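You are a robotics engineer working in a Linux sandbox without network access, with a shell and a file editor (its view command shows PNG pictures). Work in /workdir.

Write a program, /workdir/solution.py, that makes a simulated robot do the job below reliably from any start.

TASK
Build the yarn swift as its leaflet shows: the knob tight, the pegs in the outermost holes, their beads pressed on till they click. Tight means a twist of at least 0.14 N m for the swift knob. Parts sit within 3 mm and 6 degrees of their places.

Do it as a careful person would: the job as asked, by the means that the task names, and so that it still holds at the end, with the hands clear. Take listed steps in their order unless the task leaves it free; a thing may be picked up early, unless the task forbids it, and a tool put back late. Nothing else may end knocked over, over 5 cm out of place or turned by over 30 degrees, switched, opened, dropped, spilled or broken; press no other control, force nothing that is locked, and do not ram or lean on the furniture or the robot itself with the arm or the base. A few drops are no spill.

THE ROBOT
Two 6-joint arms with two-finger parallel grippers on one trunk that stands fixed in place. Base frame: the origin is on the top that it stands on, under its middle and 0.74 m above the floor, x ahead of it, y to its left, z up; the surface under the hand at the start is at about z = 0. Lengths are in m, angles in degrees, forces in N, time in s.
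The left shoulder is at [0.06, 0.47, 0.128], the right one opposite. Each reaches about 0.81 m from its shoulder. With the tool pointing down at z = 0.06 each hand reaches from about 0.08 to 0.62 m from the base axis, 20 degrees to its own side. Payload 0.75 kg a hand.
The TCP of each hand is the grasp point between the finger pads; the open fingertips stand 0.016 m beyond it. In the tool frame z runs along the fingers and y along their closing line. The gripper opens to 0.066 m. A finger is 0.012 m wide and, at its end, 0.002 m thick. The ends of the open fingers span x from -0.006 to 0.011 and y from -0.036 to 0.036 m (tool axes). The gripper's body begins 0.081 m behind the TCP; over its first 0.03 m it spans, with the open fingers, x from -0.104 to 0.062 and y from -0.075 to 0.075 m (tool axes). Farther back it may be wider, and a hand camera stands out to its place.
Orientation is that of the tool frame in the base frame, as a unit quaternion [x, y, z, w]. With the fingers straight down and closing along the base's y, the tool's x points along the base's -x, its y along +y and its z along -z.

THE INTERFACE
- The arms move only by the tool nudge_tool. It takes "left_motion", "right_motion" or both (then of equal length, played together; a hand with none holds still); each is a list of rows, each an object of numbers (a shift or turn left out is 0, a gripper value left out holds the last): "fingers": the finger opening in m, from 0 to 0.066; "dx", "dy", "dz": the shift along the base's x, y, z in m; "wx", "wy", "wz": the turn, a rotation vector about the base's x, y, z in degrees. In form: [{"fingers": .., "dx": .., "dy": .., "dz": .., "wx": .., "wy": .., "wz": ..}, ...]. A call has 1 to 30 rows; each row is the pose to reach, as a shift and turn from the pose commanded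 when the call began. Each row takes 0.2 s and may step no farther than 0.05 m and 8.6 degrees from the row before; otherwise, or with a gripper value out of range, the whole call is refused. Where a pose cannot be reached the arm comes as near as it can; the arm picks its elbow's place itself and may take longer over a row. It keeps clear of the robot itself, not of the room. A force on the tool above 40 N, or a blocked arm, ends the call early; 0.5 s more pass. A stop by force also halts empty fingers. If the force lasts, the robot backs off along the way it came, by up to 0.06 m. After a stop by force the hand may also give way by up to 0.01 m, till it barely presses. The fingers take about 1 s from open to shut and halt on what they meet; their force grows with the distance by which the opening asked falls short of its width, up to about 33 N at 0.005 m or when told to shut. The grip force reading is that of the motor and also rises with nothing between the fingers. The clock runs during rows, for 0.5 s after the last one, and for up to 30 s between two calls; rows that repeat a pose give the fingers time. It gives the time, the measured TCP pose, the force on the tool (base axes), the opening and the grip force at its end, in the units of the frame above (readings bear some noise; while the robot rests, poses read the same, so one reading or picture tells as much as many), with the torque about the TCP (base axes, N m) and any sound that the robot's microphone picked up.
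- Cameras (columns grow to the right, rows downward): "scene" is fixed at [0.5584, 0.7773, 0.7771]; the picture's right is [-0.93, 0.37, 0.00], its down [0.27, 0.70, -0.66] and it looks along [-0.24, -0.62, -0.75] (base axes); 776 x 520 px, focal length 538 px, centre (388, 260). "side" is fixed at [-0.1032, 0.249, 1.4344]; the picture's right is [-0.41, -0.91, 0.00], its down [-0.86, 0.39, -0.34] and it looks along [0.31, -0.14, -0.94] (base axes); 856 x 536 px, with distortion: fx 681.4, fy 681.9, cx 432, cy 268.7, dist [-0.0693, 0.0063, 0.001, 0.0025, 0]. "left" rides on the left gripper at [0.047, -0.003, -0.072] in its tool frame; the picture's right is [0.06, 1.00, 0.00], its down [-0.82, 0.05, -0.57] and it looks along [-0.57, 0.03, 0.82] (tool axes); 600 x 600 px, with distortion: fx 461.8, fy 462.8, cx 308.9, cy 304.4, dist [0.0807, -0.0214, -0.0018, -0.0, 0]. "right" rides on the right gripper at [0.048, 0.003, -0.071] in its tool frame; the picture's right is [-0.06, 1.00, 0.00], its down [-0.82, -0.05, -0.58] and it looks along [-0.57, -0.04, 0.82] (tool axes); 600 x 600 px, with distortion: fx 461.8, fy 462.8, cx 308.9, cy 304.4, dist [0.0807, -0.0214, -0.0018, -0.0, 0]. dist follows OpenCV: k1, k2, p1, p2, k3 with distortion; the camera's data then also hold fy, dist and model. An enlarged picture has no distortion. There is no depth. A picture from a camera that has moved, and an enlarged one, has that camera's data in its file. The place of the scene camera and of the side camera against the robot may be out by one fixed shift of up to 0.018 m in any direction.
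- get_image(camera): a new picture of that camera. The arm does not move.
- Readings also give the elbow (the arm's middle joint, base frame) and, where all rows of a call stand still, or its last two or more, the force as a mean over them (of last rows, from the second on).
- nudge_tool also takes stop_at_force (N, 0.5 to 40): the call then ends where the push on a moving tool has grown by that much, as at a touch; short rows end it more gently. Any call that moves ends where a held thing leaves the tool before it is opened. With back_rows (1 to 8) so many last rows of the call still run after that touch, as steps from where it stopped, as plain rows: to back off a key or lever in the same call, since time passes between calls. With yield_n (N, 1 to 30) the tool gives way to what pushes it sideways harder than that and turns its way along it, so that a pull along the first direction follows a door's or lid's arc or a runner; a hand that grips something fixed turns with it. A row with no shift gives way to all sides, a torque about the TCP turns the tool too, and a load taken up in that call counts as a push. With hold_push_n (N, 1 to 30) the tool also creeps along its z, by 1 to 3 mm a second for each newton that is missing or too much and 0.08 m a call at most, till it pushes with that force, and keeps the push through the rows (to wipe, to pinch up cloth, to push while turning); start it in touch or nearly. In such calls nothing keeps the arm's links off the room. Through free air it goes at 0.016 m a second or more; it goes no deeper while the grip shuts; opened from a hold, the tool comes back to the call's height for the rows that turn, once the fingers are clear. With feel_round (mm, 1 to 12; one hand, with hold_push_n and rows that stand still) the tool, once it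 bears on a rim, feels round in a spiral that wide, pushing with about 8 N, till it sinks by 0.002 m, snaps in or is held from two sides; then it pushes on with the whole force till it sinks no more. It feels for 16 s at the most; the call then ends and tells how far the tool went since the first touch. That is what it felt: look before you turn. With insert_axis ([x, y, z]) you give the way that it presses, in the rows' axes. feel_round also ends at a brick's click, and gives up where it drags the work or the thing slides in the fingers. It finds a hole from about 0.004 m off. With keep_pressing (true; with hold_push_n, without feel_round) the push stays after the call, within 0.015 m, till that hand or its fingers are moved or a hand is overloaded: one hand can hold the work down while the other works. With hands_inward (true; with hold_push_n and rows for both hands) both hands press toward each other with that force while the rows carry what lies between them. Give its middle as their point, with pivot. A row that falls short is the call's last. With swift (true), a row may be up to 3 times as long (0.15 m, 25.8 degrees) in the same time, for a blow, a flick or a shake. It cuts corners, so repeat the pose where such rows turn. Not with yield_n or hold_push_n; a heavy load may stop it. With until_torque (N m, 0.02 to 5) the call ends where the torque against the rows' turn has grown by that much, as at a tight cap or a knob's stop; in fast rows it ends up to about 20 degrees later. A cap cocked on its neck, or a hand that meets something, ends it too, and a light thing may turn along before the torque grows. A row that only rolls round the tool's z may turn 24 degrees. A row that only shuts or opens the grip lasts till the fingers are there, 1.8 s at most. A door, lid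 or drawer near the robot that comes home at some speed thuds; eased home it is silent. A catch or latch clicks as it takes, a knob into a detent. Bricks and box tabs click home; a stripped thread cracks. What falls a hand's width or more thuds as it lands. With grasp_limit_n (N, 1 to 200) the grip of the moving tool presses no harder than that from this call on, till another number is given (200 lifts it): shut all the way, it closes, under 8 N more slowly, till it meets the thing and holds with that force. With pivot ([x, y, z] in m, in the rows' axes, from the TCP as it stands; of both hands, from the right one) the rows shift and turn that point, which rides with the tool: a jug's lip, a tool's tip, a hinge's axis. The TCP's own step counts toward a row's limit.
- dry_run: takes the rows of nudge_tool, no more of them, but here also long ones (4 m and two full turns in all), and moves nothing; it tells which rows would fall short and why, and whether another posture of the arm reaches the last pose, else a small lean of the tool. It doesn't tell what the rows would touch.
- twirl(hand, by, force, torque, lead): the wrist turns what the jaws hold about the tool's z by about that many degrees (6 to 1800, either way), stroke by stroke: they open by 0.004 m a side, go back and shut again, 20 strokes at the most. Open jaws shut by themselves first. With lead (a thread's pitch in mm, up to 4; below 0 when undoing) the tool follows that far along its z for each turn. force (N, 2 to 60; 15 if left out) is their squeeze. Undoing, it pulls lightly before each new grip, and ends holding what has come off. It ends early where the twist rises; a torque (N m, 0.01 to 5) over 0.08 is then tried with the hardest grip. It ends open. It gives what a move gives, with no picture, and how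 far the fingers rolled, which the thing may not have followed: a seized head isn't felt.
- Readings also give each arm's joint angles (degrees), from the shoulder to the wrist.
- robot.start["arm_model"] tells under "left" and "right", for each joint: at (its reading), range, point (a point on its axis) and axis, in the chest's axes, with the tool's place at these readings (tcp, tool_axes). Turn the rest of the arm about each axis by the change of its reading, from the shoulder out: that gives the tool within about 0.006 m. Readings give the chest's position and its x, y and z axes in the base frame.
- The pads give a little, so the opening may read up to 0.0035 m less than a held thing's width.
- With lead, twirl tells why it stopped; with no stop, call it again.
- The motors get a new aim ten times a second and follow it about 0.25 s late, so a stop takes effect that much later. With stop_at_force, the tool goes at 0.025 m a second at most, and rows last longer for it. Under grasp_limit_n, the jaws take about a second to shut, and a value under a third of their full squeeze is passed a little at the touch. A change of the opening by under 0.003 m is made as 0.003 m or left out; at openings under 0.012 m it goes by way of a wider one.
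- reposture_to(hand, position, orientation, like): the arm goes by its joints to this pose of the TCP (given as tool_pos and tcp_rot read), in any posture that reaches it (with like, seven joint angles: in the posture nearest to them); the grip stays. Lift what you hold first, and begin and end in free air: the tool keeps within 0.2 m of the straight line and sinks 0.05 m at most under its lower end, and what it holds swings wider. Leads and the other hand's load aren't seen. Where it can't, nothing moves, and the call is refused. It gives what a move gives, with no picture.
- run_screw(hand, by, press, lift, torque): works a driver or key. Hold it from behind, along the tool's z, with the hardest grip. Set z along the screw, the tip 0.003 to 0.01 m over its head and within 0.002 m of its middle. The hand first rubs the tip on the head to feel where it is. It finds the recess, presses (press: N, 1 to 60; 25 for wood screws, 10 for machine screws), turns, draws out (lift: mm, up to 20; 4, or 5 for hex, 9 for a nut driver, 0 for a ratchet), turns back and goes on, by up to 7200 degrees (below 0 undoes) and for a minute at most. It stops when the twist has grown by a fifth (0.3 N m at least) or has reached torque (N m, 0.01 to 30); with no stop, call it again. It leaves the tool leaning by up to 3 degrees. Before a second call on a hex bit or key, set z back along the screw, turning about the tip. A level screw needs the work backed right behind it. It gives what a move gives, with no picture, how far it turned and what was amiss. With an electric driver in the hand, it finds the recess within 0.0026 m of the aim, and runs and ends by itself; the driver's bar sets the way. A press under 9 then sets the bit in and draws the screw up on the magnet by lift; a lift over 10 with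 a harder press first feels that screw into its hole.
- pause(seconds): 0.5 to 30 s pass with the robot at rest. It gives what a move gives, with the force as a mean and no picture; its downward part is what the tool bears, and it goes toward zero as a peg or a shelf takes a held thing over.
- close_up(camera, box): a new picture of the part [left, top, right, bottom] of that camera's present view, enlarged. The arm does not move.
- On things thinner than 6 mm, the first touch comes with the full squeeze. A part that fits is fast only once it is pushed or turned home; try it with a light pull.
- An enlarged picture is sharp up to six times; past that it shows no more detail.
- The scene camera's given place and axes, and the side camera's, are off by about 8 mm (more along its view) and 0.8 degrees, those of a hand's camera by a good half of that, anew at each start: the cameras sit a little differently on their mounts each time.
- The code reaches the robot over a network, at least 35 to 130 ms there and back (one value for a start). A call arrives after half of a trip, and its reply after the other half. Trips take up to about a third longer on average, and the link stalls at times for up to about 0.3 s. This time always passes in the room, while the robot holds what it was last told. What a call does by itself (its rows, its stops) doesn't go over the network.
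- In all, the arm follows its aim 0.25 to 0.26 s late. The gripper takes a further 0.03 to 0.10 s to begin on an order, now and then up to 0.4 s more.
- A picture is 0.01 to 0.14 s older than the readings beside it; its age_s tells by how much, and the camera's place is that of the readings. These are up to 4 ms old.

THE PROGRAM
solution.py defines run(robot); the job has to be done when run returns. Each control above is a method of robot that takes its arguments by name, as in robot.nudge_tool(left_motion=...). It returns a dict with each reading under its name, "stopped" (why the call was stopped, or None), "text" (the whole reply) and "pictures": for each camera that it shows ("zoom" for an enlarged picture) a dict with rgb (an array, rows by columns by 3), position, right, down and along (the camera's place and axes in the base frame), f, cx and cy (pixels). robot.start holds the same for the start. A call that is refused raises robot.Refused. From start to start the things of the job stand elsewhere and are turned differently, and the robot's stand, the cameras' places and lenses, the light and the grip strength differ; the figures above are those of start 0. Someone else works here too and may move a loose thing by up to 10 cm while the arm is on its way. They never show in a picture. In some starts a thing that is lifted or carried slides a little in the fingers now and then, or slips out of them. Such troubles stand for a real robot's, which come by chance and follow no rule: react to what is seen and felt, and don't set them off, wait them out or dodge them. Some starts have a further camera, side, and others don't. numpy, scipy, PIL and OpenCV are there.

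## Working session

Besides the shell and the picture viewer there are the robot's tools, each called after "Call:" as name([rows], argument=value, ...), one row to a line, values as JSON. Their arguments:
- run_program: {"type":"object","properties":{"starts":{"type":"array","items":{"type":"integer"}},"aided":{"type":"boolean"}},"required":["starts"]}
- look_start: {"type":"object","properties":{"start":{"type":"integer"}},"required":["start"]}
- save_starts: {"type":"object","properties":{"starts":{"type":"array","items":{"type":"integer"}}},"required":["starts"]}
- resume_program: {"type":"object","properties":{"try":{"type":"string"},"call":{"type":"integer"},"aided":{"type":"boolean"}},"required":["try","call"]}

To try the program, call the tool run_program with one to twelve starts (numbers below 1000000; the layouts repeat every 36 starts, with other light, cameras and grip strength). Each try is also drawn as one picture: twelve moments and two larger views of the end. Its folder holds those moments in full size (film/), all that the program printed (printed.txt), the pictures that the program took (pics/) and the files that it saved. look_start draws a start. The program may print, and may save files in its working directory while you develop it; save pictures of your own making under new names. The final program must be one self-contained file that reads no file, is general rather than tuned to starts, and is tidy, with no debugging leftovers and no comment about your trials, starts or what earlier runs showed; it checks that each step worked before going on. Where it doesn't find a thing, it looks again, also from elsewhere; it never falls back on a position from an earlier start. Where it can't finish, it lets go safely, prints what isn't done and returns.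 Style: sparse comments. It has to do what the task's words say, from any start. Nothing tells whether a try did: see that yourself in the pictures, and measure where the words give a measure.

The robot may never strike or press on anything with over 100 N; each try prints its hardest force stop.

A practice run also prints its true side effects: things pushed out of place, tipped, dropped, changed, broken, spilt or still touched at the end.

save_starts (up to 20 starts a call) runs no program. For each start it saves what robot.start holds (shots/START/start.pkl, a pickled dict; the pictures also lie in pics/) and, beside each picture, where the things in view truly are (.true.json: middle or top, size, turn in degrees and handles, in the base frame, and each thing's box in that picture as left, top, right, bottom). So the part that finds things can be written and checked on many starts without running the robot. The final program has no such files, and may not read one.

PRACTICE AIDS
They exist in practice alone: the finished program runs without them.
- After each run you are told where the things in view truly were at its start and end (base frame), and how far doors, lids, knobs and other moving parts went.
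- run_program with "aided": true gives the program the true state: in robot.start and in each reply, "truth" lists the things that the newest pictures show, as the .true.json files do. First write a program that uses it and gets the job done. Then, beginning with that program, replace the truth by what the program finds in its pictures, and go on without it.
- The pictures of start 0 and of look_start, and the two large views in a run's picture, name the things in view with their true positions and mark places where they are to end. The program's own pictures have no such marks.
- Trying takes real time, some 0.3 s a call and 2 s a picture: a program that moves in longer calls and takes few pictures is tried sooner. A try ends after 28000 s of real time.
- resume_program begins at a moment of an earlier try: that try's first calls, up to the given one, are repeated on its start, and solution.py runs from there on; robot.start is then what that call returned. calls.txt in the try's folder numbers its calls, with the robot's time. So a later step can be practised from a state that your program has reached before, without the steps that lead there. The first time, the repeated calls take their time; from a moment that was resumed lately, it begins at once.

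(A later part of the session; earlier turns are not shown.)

```bash
cd /workdir && cat src/b_shapes.py src/c_view.py
```

```text
class Shape:
    """A solid with its origin in the middle of its underside."""
    colour, height, radius, plain = '', 0, 0, .5

    def paint(self, P):
        return np.full(len(P), CLASSES.index(self.colour))

    def entry(self, origin, directions):
        """How far along each ray the solid is first met; infinite for a miss."""
        middle, reach = UP * self.height / 2, np.hypot(self.radius, self.height / 2)
        nearest = directions @ (middle - origin)
        t = nearest[:, None] + np.linspace(-reach, reach, int(np.clip(reach / .0008, 30, 130)))
        hit = self.inside(origin + directions[:, None] * t[..., None]) & (t > 0)
        return np.where(hit, t, np.inf).min(1)


class Turned(Shape):
    def __init__(self, colour, millimetres, plain=.5):
        self.colour, self.profile, self.plain = colour, np.array(millimetres) / 1000, plain
        self.radius, self.height = self.profile.max(0)
        self.outer = self.profile[:self.profile[:, 1].argmax() + 1]

    def inside(self, P, skin=.0004):
        z = P[..., 2]
        r = np.interp(z, self.outer[:, 1] + np.arange(len(self.outer)) * 1e-9, self.outer[:, 0])
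        return (z > self.outer[0, 1] + skin) & (z < self.height - skin) & (np.hypot(P[..., 0], P[..., 1]) < r - skin)

    def edges(self, eye, step):
        """Points and tangents of the outline and the sharp edges that face the eye."""
        profile, runs = self.profile, np.diff(self.profile, axis=0)
        normals = unit(runs[:, ::-1] * [1, -1])
        away, toward = norm(eye[:2]), np.arctan2(eye[1], eye[0])
        points, tangents = [], []
        for i, (r, z) in enumerate(profile[1:-1], 1):
            a = np.linspace(0, 2 * np.pi, int(np.clip(2 * np.pi * r / step, 14, 200)), endpoint=False)
            below, above = (normals[j, 0] * (away * np.cos(a) - r) + normals[j, 1] * (eye[2] - z) > 0 for j in (i - 1, i))
            convex, sharp = normals[i - 1] @ runs[i] < 0, normals[i - 1] @ normals[i] < .8
            a = a[(below != above) & convex | below & above & sharp] + toward
            points.append(np.c_[r * np.cos(a), r * np.sin(a), np.full(len(a), z)])
            tangents.append(np.c_[-np.sin(a), np.cos(a), 0 * a])
        for (r, z), run, normal in zip(profile, runs, normals):
            k = (normal[0] * r - normal[1] * (eye[2] - z)) / (normal[0] * away + 1e-12)
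            n = int(norm(run) / step + .5)
            if run[1] > 0 and abs(k) < 1 and n:
                for a in toward + np.arccos(k), toward - np.arccos(k):
                    lift = np.array([[np.cos(a), np.sin(a), 0], UP])
                    points.append(([r, z] + run * (np.arange(n)[:, None] + .5) / n) @ lift)
                    tangents.append(np.tile(unit(run @ lift), (n, 1)))
        return np.vstack(points), np.vstack(tangents)

    @lru_cache
    def balls(self):
        z = np.linspace(self.outer[0, 1] + .004, self.height - .004, int(self.height / .009) + 1)
        r = np.interp(z, self.outer[:, 1], self.outer[:, 0])
        return np.array([[*(max(b - .006, 0) * heading(a)[:2]), h, min(b, .006)] for h, b in zip(z, r)
                         for a in np.linspace(0, 360, int(b / .0025) if b > .008 else 1, endpoint=False)])


class Bead(Shape):
    colour, height, radius = 'yellow', .024, .0131
    middle = UP * .012

    def inside(self, P, skin=.0004):
        return (norm(P - self.middle) < self.radius - skin) & (P[..., 2] > skin)

    def edges(self, eye, step):
        sight, k = unit(eye - self.middle), self.radius / norm(eye - self.middle)
        u = unit(np.cross(sight, [.3, .9, .1]))
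        v = np.cross(sight, u)
        a = np.linspace(0, 2 * np.pi, int(np.clip(2 * np.pi * self.radius / step, 14, 200)), endpoint=False)[:, None]
        P = self.middle + self.radius * (k * sight + np.sqrt(1 - k * k) * (np.cos(a) * u + np.sin(a) * v))
        return P[P[:, 2] > 0], (np.cos(a) * v - np.sin(a) * u)[P[:, 2] > 0]

    def balls(self):
        return np.array([[*self.middle, self.radius]])


class Bar(Shape):
    """An arm of the cross, along its x axis."""
    colour, height, radius, width = 'wood', .016, .165, .028
    NOTCH, BAND, HOLES = .0142, (.0404, .0745), (.09, .12, .15)

    def __init__(self, band, notch_up):
        self.band, self.notch_up = band, notch_up
        L, W, H, N = self.radius, self.width / 2, self.height, self.NOTCH
        floor, roof = (0, H / 2) if notch_up else (H / 2, H)
        lines = []
        for x in 1, -1:
            for y in 1, -1:
                side = (0, y, 0)
                lines += [((x * N, y * W, H), (x * L, y * W, H), UP, side), ((x * N, y * W, 0), (x * L, y * W, 0), -UP, side),
                          ((0, y * W, roof), (x * N, y * W, roof), UP, side), ((0, y * W, floor), (x * N, y * W, floor), -UP, side),
                          ((x * L, y * W, 0), (x * L, y * W, H), (x, 0, 0), side)]
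                lines += [((x * b, y * W, 0), (x * b, y * W, H), side, side) for b in self.BAND]
            lines += [((x * L, -W, H), (x * L, W, H), UP, (x, 0, 0)), ((x * L, -W, 0), (x * L, W, 0), -UP, (x, 0, 0))]
            lines += [((x * b, -W, z), (x * b, W, z), up, up) for b in self.BAND for z, up in ((H, UP), (0, -UP))]
            lines += [((x * N, -W, H * notch_up), (x * N, W, H * notch_up), UP if notch_up else -UP, (-x, 0, 0))]
        self.lines = np.array(lines, float)
        self.holes = [(0, roof, .00415), (0, floor, .00415)] + [(x * h, H - .0003, .00505) for x in (1, -1) for h in self.HOLES]

    def paint(self, P):
        banded = (abs(P[:, 0]) > self.BAND[0]) & (abs(P[:, 0]) < self.BAND[1])
        return np.where(banded, CLASSES.index(self.band), CLASSES.index('wood'))

    def inside(self, P, skin=.0004):
        x, y, z = abs(P[..., 0]), abs(P[..., 1]), P[..., 2] - self.height / 2
        notch = (x < self.NOTCH + skin) & ((z if self.notch_up else -z) > -skin)
        return (x < self.radius - skin) & (y < self.width / 2 - skin) & (abs(z) < self.height / 2 - skin) & ~notch

    def edges(self, eye, step):
        points, tangents = [], []
        for a, b, one, other in self.lines:
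            facing = (eye - a) @ one > 0, (eye - a) @ other > 0
            n = int(norm(b - a) / step + .5)
            if n and (facing[0] != facing[1] or facing[0] and one @ other > 0):
                points.append(a + (b - a) * (np.arange(n)[:, None] + .5) / n)
                tangents.append(np.tile(unit(b - a), (n, 1)))
        a = np.arange(14) * np.pi / 7
        for x, z, r in self.holes:
            points.append(np.c_[x + r * np.cos(a), r * np.sin(a), np.full(14, z)])
            tangents.append(np.c_[-np.sin(a), np.cos(a), 0 * a])
        return np.vstack(points), np.vstack(tangents)

    @lru_cache
    def balls(self):
        return np.array([[x, y, .008, .009] for x in np.linspace(-.157, .157, 27) for y in (-.006, .006)])


# Brightness, red against blue and green against both, as logarithms over the table's colour; then their spreads.
COLOURS = {
    'table': (0, 0, 0, .2, .05, .025),
    'green': (-.5, .14, .15, .22, .06, .035),
    'wood': (-.15, .85, .03, .25, .12, .025),
    'yellow': (-.28, 1.36, .32, .28, .17, .06),
    'purple': (-.5, .3, -.42, .22, .08, .08),
    'white': (.25, .33, 0, .2, .06, .025),
    'teal': (-.37, -.49, .35, .25, .22, .1),
    'orange': (-.2, 1.24, -.08, .25, .14, .03),
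    'brown': (-.62, .89, -.01, .16, .07, .02),
    'black': (-1.2, .24, -.01, .35, .08, .03),
}
CLASSES = [*COLOURS, 'shaded wood']

SHAPES = {
    'foot': Turned('green', [(0, 0), (65, 1.2), (65, 9.2), (62, 11), (26, 17), (22.8, 21.7), (3.9, 22), (3.9, 116.5),
                             (2.8, 118), (0, 118)]),
    'column': Turned('wood', [(0, 0), (20, 0), (20, 8), (14, 16), (14, 34), (20, 42), (20, 50), (4.15, 50), (4.15, 49)]),
    'ring': Turned('white', [(0, 0), (19.8, .2), (19.9, 8.7), (4.15, 9), (4.15, 8)]),
    'teal arm': Bar('teal', True),
    'orange arm': Bar('orange', False),
    'collar': Turned('yellow', [(0, 0), (11.6, 0), (11.9, 8.4), (4.15, 9), (4.15, 8)]),
    'knob': Turned('purple', [(0, 0), (16.2, 0), (16.8, 3), (16.8, 17), (14.3, 20), (0, 20)], .27),
    'peg': Turned('wood', [(0, 11), (8, 11), (8, 19), (7, 23), (7, 81), (4, 81), (4, 88), (3.3, 89), (0, 89)]),
    'bead': Bead(),
}
PEG_WITH_TENON = Turned('shaded wood', [(0, 0), (4.2, 0), (4.9, 1), (4.9, 11), *SHAPES['peg'].profile[1:] * 1000])

# Where a part is held: its width there, the height on the part and how far beyond the TCP the pads touch.
Hold = namedtuple('Hold', 'width height bite')
HOLDS = {
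    'foot': Hold(.008, .056, .01), 'column': Hold(.04, .005, .0125), 'ring': Hold(.04, .005, .0125),
    'teal arm': Hold(.028, .005, .0125), 'orange arm': Hold(.028, .012, .01), 'collar': Hold(.024, .005, .0125),
    'knob': Hold(.033, .01, .009), 'peg': Hold(.014, .034, .01), 'bead': Hold(.026, .012, .007),
}
BAR_ON_EDGE = Hold(.016, .008, .016)
# The parts on the spindle in their order, and the heights of their undersides.
SEATS = {'column': .022, 'ring': .072, 'teal arm': .081, 'orange arm': .081, 'collar': .097, 'knob': .107}
KIT = {**dict.fromkeys(SEATS, 1), 'peg': 4, 'bead': 4}


class Part:
    def __init__(self, kind, p, R=None):
        self.kind, self.shape, self.hold = kind, SHAPES[kind], HOLDS[kind]
        self.is_bar = isinstance(self.shape, Bar)
        self.p, self.R = np.array(p, float), np.eye(3) if R is None else R
        self.tries, self.cramped, self.lost, self.unsure = 0, 0, False, False

    def world(self, P):
        return P @ self.R.T + self.p

    def local(self, X):
        return (X - self.p) @ self.R

    def middle(self):
        return self.world(UP * self.shape.height / 2)

    def fallen(self):
        return tilt_of(self.R) > 25

    def moved(self, shift):
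        part = copy(self)
        part.p = self.p + shift
        return part

    def lay(self, spot, toward, tilt):
        """Rests the part on the table, with its axis tilted toward a bearing."""
        self.shape = PEG_WITH_TENON if self.kind == 'peg' else self.shape
        self.hold = BAR_ON_EDGE if self.is_bar and tilt == 90 else HOLDS[self.kind]
        self.R, half = align(self.R[:, 2], rot_z(toward) @ rot_y(tilt) @ UP) @ self.R, self.shape.height / 2
        aside = Bar.width / 2 if self.is_bar else self.shape.radius
        self.p = spot * FLAT + UP * (aside if tilt % 180 else half) - self.R[:, 2] * half
        return self

    def rolls(self):
        """A bar as it would lie on each of its four faces."""
        bars = [copy(self).shift(self.middle(), np.r_[0, 0, 0, angle * self.R[:, 0]]) for angle in range(0, 360, 90)]
        return [bar.lay(self.middle(), bearing(bar.R[:, 2]), 90 * round(tilt_of(bar.R) / 90)) for bar in bars]

    def face(self, axis):
        """Turns the part about its middle until it points that way."""
        return self.shift(self.middle(), np.r_[0, 0, 0, turn_of(align(self.R[:, 2], axis))])

    def shift(self, pivot, motion):
        R = turn(motion[3:])
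        self.p, self.R = pivot + R @ (self.p - pivot) + motion[:3], R @ self.R
        return self

    def balls(self):
        balls = self.shape.balls()
        return np.c_[self.world(balls[:, :3]), balls[:, 3]]


def finger_corners(gap, side):
    """Corners of a hull around one finger, in tool axes."""
    rings = ((.0165, -.0035, .008, 0, .002), (-.035, -.024, .025, .004, .026), (-.05, -.028, .028, .005, .027))
    rings = [*np.linspace(*rings[:2], 5), rings[2]]
    return np.array([(x, side * (gap / 2 + y), z) for z, x0, x1, y0, y1 in rings for x in (x0, x1) for y in (y0, y1)])


class View:
    """A hand camera's picture, placed by the arm's present calibration."""

    def __init__(self, arm, picture, screens=()):
        self.arm, self.gap, self.screens = arm, arm.read('finger_gap'), screens
        R = camera_axes(picture) @ arm.mount[1].T
        self.q = arm.unchain(picture['position'] - R @ arm.mount[0], R)
        self.f = np.array([picture['f'], picture.get('fy', picture['f'])], float)
        self.centre = np.array([picture['cx'], picture['cy']]) - .5
        self.distortion = np.array(picture.get('dist', np.zeros(5)), float)
        self.rgb = np.asarray(picture['rgb'])[..., :3]
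        self.size = np.array(self.rgb.shape[1::-1])
        self.place()
        self.table = self.table_colour() if arm.table_colour is None else arm.table_colour
        self.cache = {}

    def place(self, fingers=(1, -1)):
        """Takes the camera's pose from the calibration, and masks these fingers and the screens."""
        self.p, self.R = self.arm.camera(self.q)
        p, R = self.arm.pose(self.q)
        mask = np.zeros(self.rgb.shape[:2], np.uint8)
        for corners in [finger_corners(self.gap, side) @ R.T + p for side in fingers] + [
                box for box in self.screens if ((box - self.p) @ self.R[:, 2]).min() > .02]:
            cv2.fillConvexPoly(mask, cv2.convexHull(np.clip(self.project(corners), -5000, 5000).astype(np.int32)), 1)
        margin = self.f[0] * (.016 if self.arm.errors.any() else .08)
        self.free = cv2.distanceTransform(1 - mask, cv2.DIST_L2, 3) > margin
        self.free[:3] = self.free[-3:] = self.free[:, :3] = self.free[:, -3:] = False

    def between_fingers(self):
        """This view for what the hand holds: nothing hides it, but it is in the fingers' shade."""
        view, classes = copy(self), self.classes.copy()
        classes[..., CLASSES.index('wood')] = classes[..., CLASSES.index('shaded wood')]
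        view.cache, view.screens = {**self.cache, 'classes': classes}, ()
        view.place(())
        return view

    def table_colour(self):
        X = np.mgrid[0:.5:.01, -.5:.5:.01, 0:1].reshape(3, -1).T
        u = self.project(X)
        rgb = self.at(self.rgb, u)[self.at(self.free, u)].astype(float) + 1
        if len(rgb) < 20:
            rgb = self.rgb[self.free][::50].astype(float) + 1
        blueness = rgb[:, 2] / rgb[:, 0]
        usual = np.median(blueness[blueness >= np.median(blueness) * .9])
        return np.median(rgb[abs(np.log(blueness / usual)) <= .08], axis=0)

    def project(self, X):
        C = (X - self.p) @ self.R
        depth = np.maximum(C[..., 2], 1e-3)
        x, y = C[..., 0] / depth, C[..., 1] / depth
        k1, k2, p1, p2, k3 = self.distortion
        r = np.minimum(x * x + y * y, 1.2)
        g = 1 + r * (k1 + r * (k2 + r * k3))
        near = r < 1.2
        return np.stack([x * g + near * (2 * p1 * x * y + p2 * (r + 2 * x * x)),
                         y * g + near * (2 * p2 * x * y + p1 * (r + 2 * y * y))], -1) * self.f + self.centre

    def at(self, image, u):
        i = np.clip(np.rint(u), 0, self.size - 1).astype(int)
        return image[i[..., 1], i[..., 0]]

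    def sees(self, X):
        return self.at(self.free, self.project(X))

    def tones(self):
        logs = np.log((cv2.GaussianBlur(self.rgb.astype(np.float32), (0, 0), 1) + 8) / np.float32(self.table + 8))
        return logs @ np.float32([[1 / 3, 1, -.5], [1 / 3, 0, 1], [1 / 3, -1, -.5]])

    @property
    def classes(self):
        """For each pixel, how likely each of CLASSES is, from 0 to 255."""
        if 'classes' not in self.cache:
            tones = self.tones()
            fits = np.dstack([(1 + (((tones - c[:3]) / c[3:]) ** 2).sum(2) / 5) ** -4 / c[3:].prod()
                              for c in np.float32(list(COLOURS.values()))])
            shares = 255 * fits / (fits.sum(2, keepdims=True) + .3)
            shaded = shares[..., CLASSES.index('wood')] + shares[..., CLASSES.index('brown')]
            self.cache['classes'] = np.dstack([shares, shaded]).astype(np.uint8)
        return self.cache['classes']

    def share(self, colour, u):
        return self.at(self.classes[..., CLASSES.index(colour)], u) / 255

    @property
    def contrast(self):
        if 'contrast' not in self.cache:
            rgb = cv2.GaussianBlur(self.rgb.astype(np.float32), (0, 0), .8) / np.float32(self.table)
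            self.cache['contrast'] = rgb @ np.float32([[1 / 3, 1.5, -1.5], [1 / 3, 0, 3], [1 / 3, -1.5, -1.5]])
        return self.cache['contrast']

    def nearest_edges(self, u, normals, reach):
        """Offsets along the normals to the most likely edge, and its strength."""
        t = np.arange(-reach - 1.5, reach + 1.6, .5)
        profile = 0
        for aside in -1.5, 0, 1.5:
            w = np.float32(u[:, None] + t[:, None] * normals[:, None] + aside * normals[:, None, ::-1] * [1, -1])
            profile = profile + cv2.remap(self.contrast, w[..., 0], w[..., 1], cv2.INTER_LINEAR, borderMode=cv2.BORDER_REPLICATE) / 3
        slope = norm(profile[:, 2:] - profile[:, :-2])
        a, b, c, t = slope[:, :-2], slope[:, 1:-1], slope[:, 2:], t[2:-2]
        merit = np.where((b >= a) & (b >= c), np.sqrt(b) * np.exp(-.75 * (t / reach) ** 2), 0)
        best = np.arange(len(u)), merit.argmax(1)
        a, b, c = a[best], b[best], c[best]
        return t[best[1]] + np.clip(.25 * (a - c) / np.minimum(a - 2 * b + c, -1e-6), -.5, .5), b * (merit[best] > 0)

    def hidden(self, X, parts):
        out = np.zeros(len(X), bool)
        rays = unit(X - self.p)
        for part in parts:
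            eye, directions = part.local(self.p), rays @ part.R
            middle = UP * part.shape.height / 2 - eye
            close = ~out & (norm(np.cross(directions, middle)) < np.hypot(part.shape.radius, part.shape.height / 2))
            if close.any():
                out[close] = part.shape.entry(eye, directions[close]) < norm(X - self.p)[close] - .0005
        return out

    def outline(self, part, others=(), pixels=6):
        """World points of the part's visible edges, with their tangents."""
        eye = part.local(self.p)
        P, T = part.shape.edges(eye, norm(eye) / self.f[0] * pixels)
        X, T = part.world(P), T @ part.R.T
        keep = self.sees(X)
        keep[keep] = ~self.hidden(X[keep], {part, *others})
        return X[keep], T[keep]

    def measure(self, part, others, reach):
        """Edge points, how their offsets change as they move, the offsets in pixels and their weights."""
        X, T = self.outline(part, others)
        if not len(X):
            return X, X, np.zeros(0), np.zeros(0)
        u = self.project(X)
        normals = unit(self.project(X + 1e-4 * T) - u)[:, ::-1] * [1, -1]
        offsets, strength = self.nearest_edges(u, normals, reach)
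        slopes = np.stack([((self.project(X + d) - u) * normals).sum(1) for d in np.eye(3) * 1e-5], 1) / 1e-5
        return X, slopes, offsets, np.clip((strength - .008) / .04, 0, 1)

    def match(self, part, shifts, others=()):
        """How well the colours inside and outside the outline agree, for each shift of the part."""
        eye = part.local(self.p)
        P, T = part.shape.edges(eye, max(part.shape.radius / 14, .003))
        aside = unit(np.cross(T, P - eye)) * max(.0022, 2.2 * norm(eye) / self.f[0])
        P = np.vstack([P + aside, P - aside])
        rays = unit(P - eye)
        depth = part.shape.entry(eye, rays)
        on = np.isfinite(depth)
        P[on] = eye + rays[on] * depth[on, None]
        rim = np.tile(on[:len(T)] != on[len(T):], 2)
        rim &= (part.kind != 'foot') | (P[:, 2] < .015)
        P, on = P[rim], on[rim]
        X = part.world(P)
        u = self.project(X + shifts[:, None])
        seen = self.at(self.free, u) & ~self.hidden(X, set(others) - {part})
        i = np.clip(np.rint(u), 0, self.size - 1).astype(int)
        agree = self.classes[i[..., 1], i[..., 0], part.shape.paint(P)] / 255 * seen
        inner, outer = (agree[:, m].sum(1) / np.maximum(seen[:, m].sum(1), .45 * m.sum() + 1) for m in (on, ~on))
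        return inner - outer


def robust(offsets, weights, scale):
    return weights / (1 + (offsets / scale) ** 2) ** 1.5


def fit(views, parts, spread, others=(), pivot=None, axes=np.eye(3), reaches=(7, 4, 2.5, 2)):
    """Moves the parts as one body onto their edges; returns the share of their outline that is met.

    spread is how far they may be from where they are now: shifts, then turns about the pivot, in the given axes.
    """
    pivot = parts[0].p.copy() if pivot is None else pivot
    basis = np.kron(np.eye(2), axes) * spread
    total, met = np.zeros(6), 0
    for reach in reaches:
        X, slopes, offsets, weights = map(np.concatenate, zip(*[
            view.measure(part, [*parts, *others], reach) for view in views for part in parts]))
        if len(X) < 10:
            return 0
        J = np.c_[slopes, np.radians(np.cross(X - pivot, slopes))] @ basis
        step = np.zeros(6)
        for scale in reach, reach / 2, reach / 3, reach / 4, reach / 4:
            w = robust(offsets - J @ step, weights, scale) / max(.8, reach / 3) ** 2
            step = np.linalg.solve(J.T @ (J * w[:, None]) + np.eye(6), J.T @ (w * offsets) - total)
        for part in parts:
            part.shift(pivot, basis @ step)
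        pivot, total = pivot + (basis @ step)[:3], total + step
        met = np.mean((abs(offsets - J @ step) < 1) * (weights > .2))
    return met


def grid(reach, step, axes=np.eye(3)[:2]):
    t = np.arange(-int(reach / step), int(reach / step) + 1) * step
    return np.stack(np.meshgrid(*[t] * len(axes)), -1).reshape(-1, len(axes)) @ axes


def spot_foot(view):
    """The foot as this one view places it, whatever the calibration, or None."""
    green = view.classes[..., CLASSES.index('green')] > 100
    green = cv2.morphologyEx(np.uint8(green & view.free), cv2.MORPH_OPEN, np.ones((5, 5)))
    _, _, stats, centres = cv2.connectedComponentsWithStats(green)
    best, best_match = None, .45
    for area, centre in zip(stats[1:, 4], centres[1:]):
        ray = unit(view.R @ np.r_[(centre - view.centre) / view.f, 1])
        distance = (.012 - view.p[2]) / min(ray[2], -.1)
        if distance > .8 or not .3 < area / (np.pi * (.065 * view.f[0] / distance) ** 2 * max(-ray[2], .1)) < 2.5:
            continue
        foot = Part('foot', view.p + ray * distance - .012 * UP)
        shifts = (grid(.04, .004)[:, None] + grid(.16 * distance, .02 * distance, ray[None])).reshape(-1, 3)
        scores = view.match(foot, shifts)
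        if scores.max() > best_match:
            foot.p += shifts[scores.argmax()]
            best, best_match = foot, scores.max()
    if best and fit([view], [best], [.02, .02, .02, 5, 5, 0], reaches=(9, 7, 5, 3, 2)) > .45:
        return best
    return None


def calibrate_roughly(arms, sightings):
    """Finds the arms' errors from views of the foot; returns the foot."""
    middle = np.median([foot.p[:2] for _, foot in sightings], axis=0)
    seen = [(view, (foot.p - view.p) @ view.R, foot.R[:, 2] @ view.R) for view, foot in sightings
            if norm(foot.p[:2] - middle) < .12]

    def misfit(x, scale):
        errors = dict(zip(arms, x[2:].reshape(len(arms), -1) * Arm.ERRORS))
        out = [x[2:]]
        for view, offset, normal in seen:
            p, R = view.arm.camera(view.q, errors[view.arm])
            miss, ray = p + R @ offset - [*x[:2], 0], R @ unit(offset)
            r = np.r_[(miss - .8 * ray * (ray @ miss)) / (.003 * norm(offset)), (R @ normal)[:2] / .015]
            out.append(r * scale / (norm(r) + 1e-9) * np.sqrt(np.log1p(r @ r / scale ** 2)))
        return np.concatenate(out)

    x = np.r_[middle, np.zeros(18 * len(arms))]
    for scale in 20, 4:
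        x = least_squares(misfit, x, x_scale='jac', max_nfev=30, args=(scale,)).x
    for arm, errors in zip(arms, x[2:].reshape(len(arms), -1)):
        arm.errors = errors * Arm.ERRORS
    return Part('foot', [*x[:2], 0])


def calibrate(arms, views, parts, reaches):
    """Adjusts the arms' errors and the parts' places on the table to all edges in all views."""
    first = 18 * len(arms)
    size = first + 3 * len(parts)
    for reach in reaches:
        blocks = []
        for view in views:
            view.place()
            moved = [view.arm.camera(view.q, view.arm.errors + d) for d in np.diag(Arm.ERRORS) / 100]
            twists = 100 * np.array([np.r_[p - view.p, np.radians(turn_of(R @ view.R.T))] for p, R in moved])
            for k, part in enumerate(parts):
                X, slopes, offsets, weights = view.measure(part, parts, reach)
                J = np.zeros((len(X), size))
                a = 18 * arms.index(view.arm)
                J[:, a:a + 18] = -np.c_[slopes, np.cross(X - view.p, slopes)] @ twists.T
                J[:, first + 3 * k:][:, :2] = slopes[:, :2] * .01
                if part.is_bar:
                    J[:, first + 3 * k + 2] = np.radians(np.cross(X - part.p, slopes)[:, 2])
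                blocks.append((J, offsets, weights * min(1, (60 / (len(X) + 1)) ** .5)))
        J, offsets, weights = map(np.concatenate, zip(*blocks))
        total = np.r_[np.concatenate([arm.errors / Arm.ERRORS for arm in arms]), np.zeros(size - first)]
        step = np.zeros(size)
        for scale in reach, reach / 2, reach / 3, reach / 4:
            w = robust(offsets - J @ step, weights, scale)
            step = np.linalg.solve(J.T @ (J * w[:, None]) + np.eye(size), J.T @ (w * offsets) - total)
        for arm, d in zip(arms, step[:first].reshape(-1, 18)):
            arm.errors = arm.errors + d * Arm.ERRORS
        for part, d in zip(parts, step[first:].reshape(-1, 3)):
            part.shift(part.p, np.r_[d[:2] * .01, 0, 0, 0, d[2]])
    for view in views:
        view.place()
    return np.median(abs(offsets - J @ step))
```

```bash
cd /workdir && cat dev/rs.py dev/r2.py dev/t1.py dev/res.py dev/ed.py dev/drop.py; grep -n "knob" runs/044_start46/trace.txt | cut -c1-260 | head -50
```

```text
from off import *
import off
off.trace=lambda *a,**k:None
def R_(name): return sorted(glob.glob('/workdir/runs/%s_start%s'%tuple(name.split(':'))))[0]
_L={}
def log(run):
    if run not in _L:
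        L=readlog(run);_L[run]=L[:1]+[('pad',{},{'pictures':{},'n':-1},'')]*(L[1][2]['n']-1)+L[1:]
    return _L[run]
def setstate(J,st):
    P=[Part(*p) for p in st['parts']];J.swift,J.loose=P[:st['nswift']],P[st['nswift']:];J.foot=P[0] if P else None
    J.pegs={k:P[i] for k,i in st['pegs'].items()};J.beads={k:P[i] for k,i in st['beads'].items()}
    for a in J.arms:
        a.errors,a.command,l,a.offset,a.load_axes,a.table_colour,a.mount=st['arms'][a.name];a.load=None if l is None else P[l]
        if st['helper']==a.name:J.helper=a
def restore(run,n):
    """Job at the picture of call n (or the last one before it), and that view."""
    L=log(run)
    class Rb: start=L[0][2]
    J=Job(Rb);e=[l for l in L[1:n+1] if l[2]['pictures']][-1];d=e[2]
    J.link.readings=[l[2] for l in L[:d['n']+1] if 'left_tool_pos' in l[2]][-1];setstate(J,d['state'])
    if os.path.exists(run+'/end.pkl'):
        t,J.fixed,_=pickle.load(open(run+'/end.pkl','rb'));J.table=Table.__new__(Table);J.table.__dict__=t
    J.link.call=lambda name,**k:{'pictures':{k['camera']:picture(d)}}
    v=J.look([a for a in J.arms if a.name==e[1]['camera']][0]);v.truth=d.get('truth');v.n=d['n'];return J,v
if __name__=='__main__':
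    ims=[];lab=[];size=450;raw=False
    for a in sys.argv[1:]:
        if ':' in a: run=R_(a)
        elif a=='raw': raw=True
        elif a[0]=='s': size=int(a[1:])
        else:
            J,v=restore(run,int(a));ims.append(v.rgb[:,:,::-1] if raw else draw(v,J.swift+J.loose));lab.append('%s %d %s'%(run[-11:],v.n,v.arm.name))
    mosaic(ims,'/workdir/view/m.png',min(len(ims),1800//size),size,size,lab)
from rs import *
import time
run=R_(sys.argv[1]);kind=sys.argv[2].replace('_',' ');V=[]
for n in sys.argv[3:]:
    J,v=restore(run,int(n));V.append(v)
tr=[t for t in v.truth if KIND.get(t['name'])==kind]
print([(t['centre'],t['yaw'],t['tilt']) for t in tr])
cands=J.find(kind) 
me=max(cands,key=lambda p:p.p[2]) if cands else None
known=[p for p in J.loose+J.swift if p is not me]
t=time.time();A=detect(V,{kind:1},J.table,known,True);t1=time.time();B=places_aloft(V,kind,J.table,known);print('%.1f s %.1f s'%(t1-t,time.time()-t1))
for p in A+sorted(B,key=lambda p:-p.score)[:5]: print('A' if p in A else 'B',p.middle(),'tilt %.0f yaw %.0f score %.2f'%(tilt_of(p.R),bearing(p.R[:,0 if p.is_bar else 2]),p.score))
b=max(A+B,key=lambda p:p.score,default=None)
mosaic([draw(v,[b] if b else []) for v in V],'/workdir/view/m.png',len(V),450,450,[str(v.n) for v in V])
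from rs import *
J,v=restore(R_('044:53'),239)
k=J.find('knob')[0]; print(k.p,J.cross_yaw())
for c in range(4):
    k.cramped=c
    pl=J.plan_mount(k,J.foot.p,J.obstacles(without=[k]))
    print(c,pl and (pl.cost,pl.arm.name,pl.arm.solve(pl.p,pl.R)))
k.cramped=0
pl=J.plan_mount(k,J.foot.p,J.obstacles(without=[k])) or J.plan_turn(k,J.lookouts(k.p)); a=pl.arm
g=a.solve(pl.p+hover(pl.R)*UP,pl.R)
B=J.obstacles(a)
for h in np.arange(.06,.37,.03):
    u=J.upward(a,g,h); print(round(h,2),a.pose(u[-1])[0],u[-1],round(a.clearance(u[-1],opening_for(k),B),4))
print('start',a.joints(),a.pose()[0],a.gap(), 'other',J.other(a).pose()[0])
for name,s in (('now',a.joints()),('rest',J.rest_pose(a))):
  for h in (.07,.13,.19,.25,.31):
    up,dn=J.upward(a,s,h),J.upward(a,g,h)
    ac=np.linspace(up[-1],dn[-1],12)
    print(name,h,[int(1000*min(a.clearance(q,gg,B) for gg in (.038,.055))) for q in ac],[int(1000*a.clearance(q,.055,B)) for q in dn[::3]])
print(J.route(a,a.joints(),J.rest_pose(a),.055) is not None,J.route(a,J.rest_pose(a),g,.055) is not None)
print(J.rests(J.other(a)), J.route(J.other(a),J.other(a).joints(),J.rest_pose(J.other(a)),.04) is not None)

def restore(robot, name, n, base=None):
    """Job as it was at call n of an earlier run (base: the run holding the survey)."""
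    L = pickle.load(open('/workdir/runs/%s/log.pkl' % name, 'rb'))
    B = pickle.load(open('/workdir/runs/%s/log.pkl' % base, 'rb')) if base else L
    class Rb: start = B[0][2]
    J = Job(Rb); J.link.robot = robot; robot.n = n
    upto = [l[2] for l in L[1:] if l[2]['n'] <= n]
    J.link.readings = [d for d in upto if 'left_tool_pos' in d][-1]
    st = [d for d in upto if 'state' in d][-1]['state']
    P = [Part(*p) for p in st['parts']]; J.swift, J.loose = P[:st['nswift']], P[st['nswift']:]; J.foot = P[0]
    J.pegs = {k: P[i] for k, i in st['pegs'].items()}; J.beads = {k: P[i] for k, i in st['beads'].items()}; J.clicked = set(J.beads)
    for a in J.arms:
        a.errors, a.command, l, a.offset, a.load_axes, a.table_colour, a.mount = st['arms'][a.name]; a.load = None if l is None else P[l]
        a.command = a.joints()
        if st['helper'] == a.name: J.helper = a
    t, J.fixed, _ = pickle.load(open('/workdir/runs/%s/end.pkl' % (base or name), 'rb')); J.table = Table.__new__(Table); J.table.__dict__ = t
    LOG[0] = B[0]
    return J
A,B,C,D,E,F=['/workdir/src/'+n for n in ('a_arm.py','b_shapes.py','c_view.py','d_find.py','e_plan.py','f_job.py')]
def sub(f,a,b,n=1):
    s=open(f).read();assert s.count(a)>=1,(f,a);open(f,'w').write(s.replace(a,b,n))
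def method(f,name,text,indent='    '):
    """replace (or with empty text delete) a whole def"""
    import re
    s=open(f).read();m=re.search(r'^%sdef %s\(.*?(?=^%s(def |@|class )|^\S|\Z)'%(indent,name,indent),s,re.S|re.M) if indent else re.search(r'^def %s\(.*?\n(?=^\S|\Z)'%name,s,re.S|re.M)
    assert m,name
    tail=m.group(0)[len(m.group(0).rstrip('\n')):]
    open(f,'w').write(s[:m.start()]+(text.strip('\n')+tail if text else '')+s[m.end():])

_follow = Arm.follow
DROPS = {}
def _dropping(arm, legs, speed=.035, fingers=None):
    caller = [sys._getframe(k).f_code.co_name for k in (1, 2, 3)]
    if not DROPS:
        DROPS['rng'] = rng = np.random.default_rng(int(abs(LOG[0][2]['left_tool_pos'][0]) * 1e4) + SEED)
        DROPS['kinds'] = list(rng.choice(KINDS, NDROP, replace=False))
        TR.append('drops ' + str(DROPS['kinds']))
    rng = DROPS['rng']
    if arm.load and arm.load.kind in DROPS['kinds'] and caller[0] == 'drive' and caller[2] in ('stack', 'bring_over', 'fetch'):
        if caller[2] != 'fetch' or rng.random() < .5:
            DROPS['kinds'].remove(arm.load.kind)
            way = [q for leg in legs for q in leg]
            k = len(way) if rng.random() < .3 else int(rng.integers(3, len(way)))
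            _follow(arm, [way[:k]], speed, fingers)
            arm.carry(); TR.append('%d DROP %s at %s' % (SPY.n, arm.load.kind, _f(arm.load.p)))
            arm.play([arm.command], arm.gap() + .008); arm.play([arm.command] * 3); arm.play([arm.command], 0)
            raise Failed('dropped ' + arm.load.kind)
    _follow(arm, legs, speed, fingers)
Arm.follow = _dropping
SEED, NDROP, KINDS = 0, 3, list(KIT)
10:60 104s away knob [247.2,-113.9,0.0] spot=[180.0,-280.0,0.0]
11:62 108s confirm knob [248.4,-112.1,0.0] err[-1.6,-1.1,0.0] tilt0/0.0 score=0.46 both=[0.5]
12:67 113s over knob [248.4,-112.1,0.0] r g53.8 F[1.7,3.9,-3.0] cost0.5 pitch0 miss=[0.0,-0.4,-1.2]
13:69 114s load knob [248.2,-112.5,1.1] err[-1.8,-1.5,1.1] tilt0/0.0 r g31.4 F[0.7,3.5,-0.9] off[-0.5,-0.4,18.0] met=0.42 moved=[0.4,-0.1,-1.1]
14:72 118s load knob [178.8,-280.3,30.4] err[-2.2,-1.3,0.4] tilt1/0.2 r g31.4 F[-0.1,1.3,3.3] off[-0.0,-0.5,16.9] met=0.40 moved=[-0.2,0.4,-0.1]
15:74 121s put knob [180.3,-279.6,0.7] r g31.4 F[-3.0,-4.8,8.0] tilt=0 cost=0.31 miss=[0.4,0.4,0.4] pitch=0.44
16:77 123s confirm knob [180.6,-280.3,-0.0] err[-2.4,-1.3,0.0] tilt0/0.0 score=0.43 both=[0.4]
100:214 315s confirm knob [179.5,-280.5,-0.0] err[-3.5,-1.5,0.0] tilt0/0.0 score=0.48 both=[0.5]
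101:217 319s over knob [179.5,-280.5,-0.0] r g55.2 F[-0.9,0.0,-3.3] cost0.5 pitch0 miss=[-0.1,0.1,0.0]
102:219 320s load knob [180.3,-279.5,0.3] err[-2.7,-0.5,0.3] tilt0/0.0 r g32.5 F[-0.5,0.8,-0.2] off[0.0,0.2,19.1] met=0.35 moved=[-1.3,-0.2,-0.3]
103:223 330s load knob [248.0,10.3,141.1] err[-0.0,-0.7,2.1] tilt1/0.2 r g32.2 F[5.1,12.0,2.7] off[-1.3,0.0,18.7] met=0.45 moved=[-1.1,1.5,-0.1]
105:225 333s aim knob [248.0,10.3,141.1] r g32.2 F[-0.3,0.7,3.6] miss=[-0.3,0.0,4.9] X=[247.2,10.6,117.7]
106:233 345s in knob [248.0,10.3,141.1] r g32.2 F[-1.4,-1.2,-1.2] miss=[-3.9,0.5,-2.1] x=[7.0,7.1]
107:234 345s load knob [243.7,11.4,115.8] err[-0.0,-0.4,1.8] tilt0/1.8 r g32.2 F[-1.4,-1.2,-1.2] off[-2.4,1.5,18.6] met=0.43 moved=[0.5,-0.1,-0.2]
109:234 345s down knob [243.7,11.4,115.8] miss=[3.5,-0.5,1.2]
110:236 347s load knob [246.3,6.5,129.6] err[-0.7,-1.1,1.6] tilt2/2.0 r g32.2 F[-3.3,-11.1,-16.7] off[-1.9,1.4,18.4] met=0.41 moved=[-0.7,0.2,0.2]
```

```bash
cd /workdir && cat dev/dbg.py; grep -h -E " (in|out|down|pull) .*knob" runs/04[24]_*/trace.txt | cut -c1-220 | head -90
```

```text
# ---------------- debug tail ----------------
import pickle, time, traceback, sys
np.set_printoptions(precision=4, suppress=True, linewidth=200)
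LOG, TR = [], []
KIND={'swift foot':'foot','turned column':'column','bearing ring':'ring','brass collar':'collar','teal swift arm':'teal arm','orange swift arm':'orange arm','swift peg':'peg','swift knob':'knob','peg bead':'bead'}
def _strip(r):
    d = {k: v for k, v in r.items() if k not in ('pictures', 'text')}
    d['pictures'] = {c: {k: v for k, v in p.items() if k != 'rgb'} for c, p in r.get('pictures', {}).items()}
    return d
JOB = [None]
_init = Job.__init__
def _i(s, r):
    _init(s, r); JOB[0] = s
Job.__init__ = _i
def _state(j):
    a = lambda x: None if x is None else np.array(x)
    P = j.swift + j.loose; ix = lambda p: P.index(p) if p in P else None
    return dict(parts=[(p.kind, a(p.p), a(p.R)) for p in P], nswift=len(j.swift), pegs={k: ix(v) for k, v in j.pegs.items()}, beads={k: ix(v) for k, v in j.beads.items()},
                helper=j.helper and j.helper.name, arms={m.name: (a(m.errors), a(m.command), ix(m.load), a(m.offset), a(m.load_axes), a(m.table_colour), m.mount) for m in j.arms})
class Spy:
    def __init__(s, robot):
        s.r = robot; s.start = robot.start; s.Refused = robot.Refused; s.truth = robot.start.get('truth'); s.n = 0; s.clock = 0
        LOG.append(('start', {}, _strip(robot.start), ''))
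    def __getattr__(s, name):
        def f(**kw):
            fr = sys._getframe(1); st = []
            while fr and len(st) < 12:
                st.append(fr.f_code.co_name); fr = fr.f_back
            r = getattr(s.r, name)(**kw); s.n += 1; s.clock = r.get('clock', s.clock)
            if 'truth' in r: s.truth = r['truth']
            d = _strip(r); d['n'] = s.n; d['stack'] = st
            if d['pictures'] and JOB[0]: d['state'] = _state(JOB[0])
            if r.get('stopped') or r.get('heard'): TR.append('%d %s %s %s' % (s.n, st[2:6], r.get('heard') or '', (r.get('stopped') or '')[:100]))
            LOG.append((name, kw, d, '')); return r
        return f
def _f(v):
    if isinstance(v, np.ndarray): return str((v * 1000).round(1).tolist()).replace(' ', '')
    if isinstance(v, float): return '%.2f' % v
    return str(v)[:60]
def trace(what, part=None, **k):
    o = ['%d %.0fs %s' % (SPY.n, SPY.clock, what)]
    if part is not None:
        o.append('%s %s' % (part.kind, _f(part.p)))
        T = [t for t in SPY.truth or [] if KIND.get(t['name']) == part.kind]
        if T and what in ('confirm', 'gripped', 'load', 'seated', 'found', 'knob', 'track', 'peg'):
            c = part.world(UP * (part.shape.height / 2)); t = min(T, key=lambda t: norm(t['centre'] - c))
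            o.append('err%s tilt%d/%.1f' % (_f(c - t['centre']), t['tilt'], tilt_of(part.R)))
    a = k.pop('arm', None)
    if a:
        o.append('%s g%.1f F%s' % (a.name[0], a.read('finger_gap') * 1000, str(a.read('wrist_force')).replace(' ', '')))
        if what in ('stroke', 'tight'): o.append('T%.2f q6 %.1f %s' % (a.read('wrist_torque')[2], a.joints()[5], _f(a.pose()[0])))
        if what in ('gripped', 'load'): o.append('off' + _f(a.offset))
    if 'plan' in k: p = k.pop('plan'); o.append('cost%.1f pitch%.0f' % (p.cost, 180 - tilt_of(p.R)))
    if 'cross' in k:
        c = k.pop('cross')
        if c:
            t = [t for t in SPY.truth or [] if KIND.get(t['name']) == 'teal arm']
            o.append('yaw%.1f tilt%.1f' % (bearing(c[0].R[:, 0]), tilt_of(c[0].R)) + (' (%d,%d)' % (t[0]['yaw'], t[0]['tilt']) if t else ''))
    if 'view' in k:
        v, j = k.pop('view'), k.pop('job'); c = copy(part); oth = [p for p in j.loose + j.swift if p is not part]
        m = fit([v], [c], [.0005, .0005, .002, 0, 0, 0], oth); o.append('met%.2f d%s match%.2f' % (m, _f(c.p - part.p), v.match(c, np.zeros((1, 3)), oth)[0]))
    TR.append(' '.join(o + ['%s=%s' % (n, _f(v)) for n, v in k.items()]))
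_run = run
def run(robot):
    global SPY
    SPY = Spy(robot); t = time.process_time()
    try: _run(SPY)
    except Exception:
        e = traceback.format_exc(); TR.append(e); print(' '.join(l.split()[-1] for l in e.split('\n') if ', line' in l), e.strip().split('\n')[-1][:200])
    finally:
        j = JOB[0]; pickle.dump(LOG, open('log.pkl', 'wb')); open('trace.txt', 'w').write('\n'.join(TR) + '\n')
        if j and j.table: pickle.dump((j.table.__dict__, j.fixed, _state(j)), open('end.pkl', 'wb'))
        print('cpu %.0f s, %d calls, %d mounted' % (time.process_time() - t, SPY.n, len(j.swift) if j else 0), [' '.join(l.split()[:1] + l.split()[3:])[:48] for l in TR if 'FAILED' in l][:8])
230 339s in knob [239.1,38.0,141.5] r g32.4 F[0.9,-0.7,3.5] miss=[0.6,0.9,-2.4] x=[7.1,7.1]
231 339s down knob [239.1,37.7,115.5] miss=[-0.7,0.8,0.9]
235 350s pull knob [239.1,37.7,115.5] r g31.3 F[6.1,17.0,1.0] rose=[237.8,38.2,0.1]
264 407s in knob [289.6,-5.5,140.7] r g32.4 F[-5.5,-11.9,-2.8] miss=[0.9,-0.2,-2.4] x=[8.7,5.0]
265 407s down knob [289.6,-2.3,115.4] miss=[-0.4,-0.4,0.8]
269 417s pull knob [289.6,-2.3,115.4] r g32.2 F[8.1,15.9,-1.6] rose=[288.3,-0.8,0.2]
222 324s in knob [249.9,29.4,140.8] r g31.3 F[-0.1,2.0,4.8] miss=[0.7,0.3,-2.1] x=[7.1,7.0]
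223 324s down knob [250.9,31.6,115.0] miss=[0.6,-0.7,0.4]
227 335s pull knob [250.9,31.6,115.0] r g31.3 F[6.3,16.1,-0.6] rose=[250.3,32.7,-0.0]
174 252s in knob [254.3,6.5,139.7] r g32.0 F[-2.6,-7.3,1.8] miss=[1.0,0.9,-2.3] x=[8.7,5.0]
175 252s down knob [252.0,9.1,115.5] miss=[-0.7,-0.7,0.9]
179 262s pull knob [252.0,9.1,115.5] r g31.6 F[5.5,14.4,-1.8] rose=[251.0,10.0,-0.0]
248 364s in knob [235.6,27.2,135.4] r g31.5 F[-4.4,-13.8,-1.3] miss=[0.7,0.1,-2.3] x=[7.1,7.1]
249 364s down knob [235.7,27.6,115.4] miss=[-0.1,-1.0,0.8]
253 373s pull knob [235.7,27.6,115.4] r g31.5 F[-2.7,-6.7,-10.7] rose=[235.0,28.2,0.0]
220 335s in knob [255.2,4.4,143.8] r g31.3 F[-2.5,-3.7,4.6] miss=[0.2,-0.9,-2.9] x=[8.6,5.0]
221 335s down knob [257.2,3.9,115.2] miss=[0.0,0.5,0.6]
225 346s pull knob [257.2,3.9,115.2] r g31.3 F[5.6,13.5,-3.3] rose=[258.0,5.5,0.1]
204 305s in knob [266.4,14.6,138.7] r g32.6 F[-0.7,-0.3,3.4] miss=[0.5,0.2,-2.0] x=[8.6,5.1]
205 305s down knob [268.9,13.8,115.8] miss=[-0.6,-0.3,1.2]
209 316s pull knob [268.9,13.8,115.8] r g32.6 F[8.0,18.4,-2.5] rose=[269.3,14.7,0.1]
256 372s in knob [279.6,-1.0,136.7] r g32.4 F[-1.1,-2.5,2.0] miss=[0.8,0.7,-2.6] x=[8.6,5.1]
257 372s down knob [281.3,1.6,115.1] miss=[-0.3,-0.8,0.5]
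261 382s pull knob [281.3,1.6,115.1] r g32.4 F[9.6,18.9,-0.6] rose=[281.1,3.6,0.0]
247 364s in knob [275.5,3.5,143.1] r g31.4 F[-5.0,-10.8,1.1] miss=[0.2,0.1,-2.5] x=[8.7,5.0]
248 364s down knob [277.7,2.1,114.8] miss=[-0.6,-0.1,0.2]
252 373s pull knob [277.7,2.1,114.8] r g31.4 F[8.2,17.7,-2.2] rose=[277.3,1.6,0.0]
236 342s in knob [282.9,6.1,135.5] r g32.5 F[-0.4,-2.1,4.2] miss=[0.6,0.1,-2.3] x=[8.6,5.1]
237 342s down knob [282.8,4.9,115.9] miss=[-0.6,-0.6,1.3]
241 351s pull knob [282.8,4.9,115.9] r g32.5 F[1.4,2.9,-7.9] rose=[281.6,3.8,0.0]
226 332s in knob [282.2,2.5,138.9] r g31.4 F[-1.1,-2.9,3.6] miss=[0.8,0.2,-2.3] x=[8.6,5.1]
227 332s down knob [283.8,1.5,115.5] miss=[-0.7,0.6,0.9]
231 342s pull knob [283.8,1.5,115.5] r g31.4 F[3.1,6.9,-7.6] rose=[283.3,1.4,0.0]
296 422s in knob [77.0,-215.4,140.5] r g31.6 F[-0.2,-4.2,6.3] miss=[0.5,0.7,-2.2] x=[7.0,7.1]
297 422s down knob [80.5,-215.4,115.4] miss=[-0.2,-0.4,0.8]
301 433s pull knob [80.5,-215.4,115.4] r g31.4 F[1.3,12.1,-12.6] rose=[80.9,-217.0,0.8]
233 345s in knob [248.0,10.3,141.1] r g32.2 F[-1.4,-1.2,-1.2] miss=[-3.9,0.5,-2.1] x=[7.0,7.1]
234 345s down knob [243.7,11.4,115.8] miss=[3.5,-0.5,1.2]
248 368s in knob [285.1,11.0,135.8] r g31.5 F[0.4,-0.9,3.7] miss=[0.8,0.2,-2.2] x=[8.6,5.0]
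249 368s down knob [284.4,11.6,115.7] miss=[-0.4,-0.9,1.1]
253 378s pull knob [284.4,11.6,115.7] r g31.1 F[8.0,18.2,-0.7] rose=[283.4,11.4,0.1]
253 375s in knob [247.2,34.6,135.3] r g31.5 F[-1.2,-1.1,8.6] miss=[0.7,0.4,-2.4] x=[7.2,7.0]
254 375s down knob [245.4,34.4,115.2] miss=[-0.2,-0.0,0.6]
258 387s pull knob [245.4,34.4,115.2] r g31.3 F[-4.9,-12.1,-13.8] rose=[245.1,36.9,0.1]
214 318s in knob [277.6,2.5,141.7] r g31.2 F[-3.9,-10.0,-1.6] miss=[0.3,1.3,-3.3] x=[8.7,5.0]
215 318s down knob [275.8,5.4,114.7] miss=[-0.4,-0.8,0.1]
219 329s pull knob [275.8,5.4,114.7] r g31.2 F[7.7,19.6,-0.8] rose=[276.1,5.9,-0.1]
225 332s in knob [216.1,37.0,135.9] r g32.4 F[0.8,5.6,10.4] miss=[1.6,0.5,-2.6] x=[6.9,7.2]
226 332s down knob [218.5,39.0,115.4] miss=[-1.2,0.4,0.8]
230 342s pull knob [218.5,39.0,115.4] r g31.5 F[2.9,8.6,-6.1] rose=[217.5,39.1,0.1]
247 380s in knob [223.7,36.1,138.9] r g32.7 F[1.7,5.5,11.0] miss=[0.5,0.9,-2.2] x=[6.9,7.2]
248 380s down knob [222.7,36.6,115.2] miss=[-0.6,-0.6,0.6]
252 392s pull knob [222.7,36.6,115.2] r g32.4 F[1.6,7.9,-4.3] rose=[221.2,36.7,0.1]
203 307s in knob [246.2,7.6,139.2] l g31.4 F[-2.7,7.0,-1.4] miss=[-0.8,-0.8,-2.6] x=[-2.6,-9.6]
204 307s down knob [245.2,6.5,115.3] miss=[-0.6,0.8,0.7]
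208 317s pull knob [245.2,6.5,115.3] l g31.4 F[2.9,-7.0,-7.9] rose=[245.6,6.7,0.0]
257 390s out knob [229.6,2.6,137.5] r g31.9 F[-0.5,-5.5,-1.9] miss=[0.2,-0.5,-1.7] x=[8.6,5.0]
268 407s out knob [232.2,0.2,139.7] r g31.5 F[5.3,8.1,6.3] miss=[1.2,-0.1,-1.9] x=[8.6,5.0]
282 426s in knob [231.2,-2.5,139.0] r g31.3 F[-1.6,-3.1,8.9] miss=[-0.5,0.8,-2.1] x=[8.7,5.0]
283 426s down knob [231.2,-7.7,115.9] miss=[-0.7,-0.2,1.3]
287 436s pull knob [231.2,-7.7,115.9] r g31.3 F[3.4,12.0,-5.2] rose=[225.3,0.2,0.1]
228 352s in knob [279.9,31.8,137.9] l g31.4 F[-3.3,6.2,2.1] miss=[0.0,-0.2,-2.6] x=[-2.5,-9.7]
229 352s down knob [281.3,29.2,115.1] miss=[0.5,-0.1,0.5]
233 361s pull knob [281.3,29.2,115.1] l g31.4 F[7.2,-14.9,-0.8] rose=[282.0,29.3,0.1]
206 315s in knob [244.0,-15.0,139.4] r g31.3 F[0.6,0.5,2.4] miss=[1.6,0.7,-2.9] x=[8.6,5.1]
207 315s down knob [246.3,-13.0,115.3] miss=[-0.9,0.7,0.7]
211 325s pull knob [246.3,-13.0,115.3] r g31.3 F[5.3,12.9,-2.8] rose=[246.0,-12.3,0.1]
249 394s in knob [177.0,123.1,138.3] l g32.3 F[-1.3,1.7,4.3] miss=[-0.5,0.1,-2.6] x=[-5.1,-8.6]
250 394s down knob [176.3,123.0,115.2] miss=[0.5,0.5,0.6]
254 405s pull knob [176.3,123.0,115.2] l g32.3 F[3.1,-10.2,-10.6] rose=[177.4,123.4,-0.0]
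```

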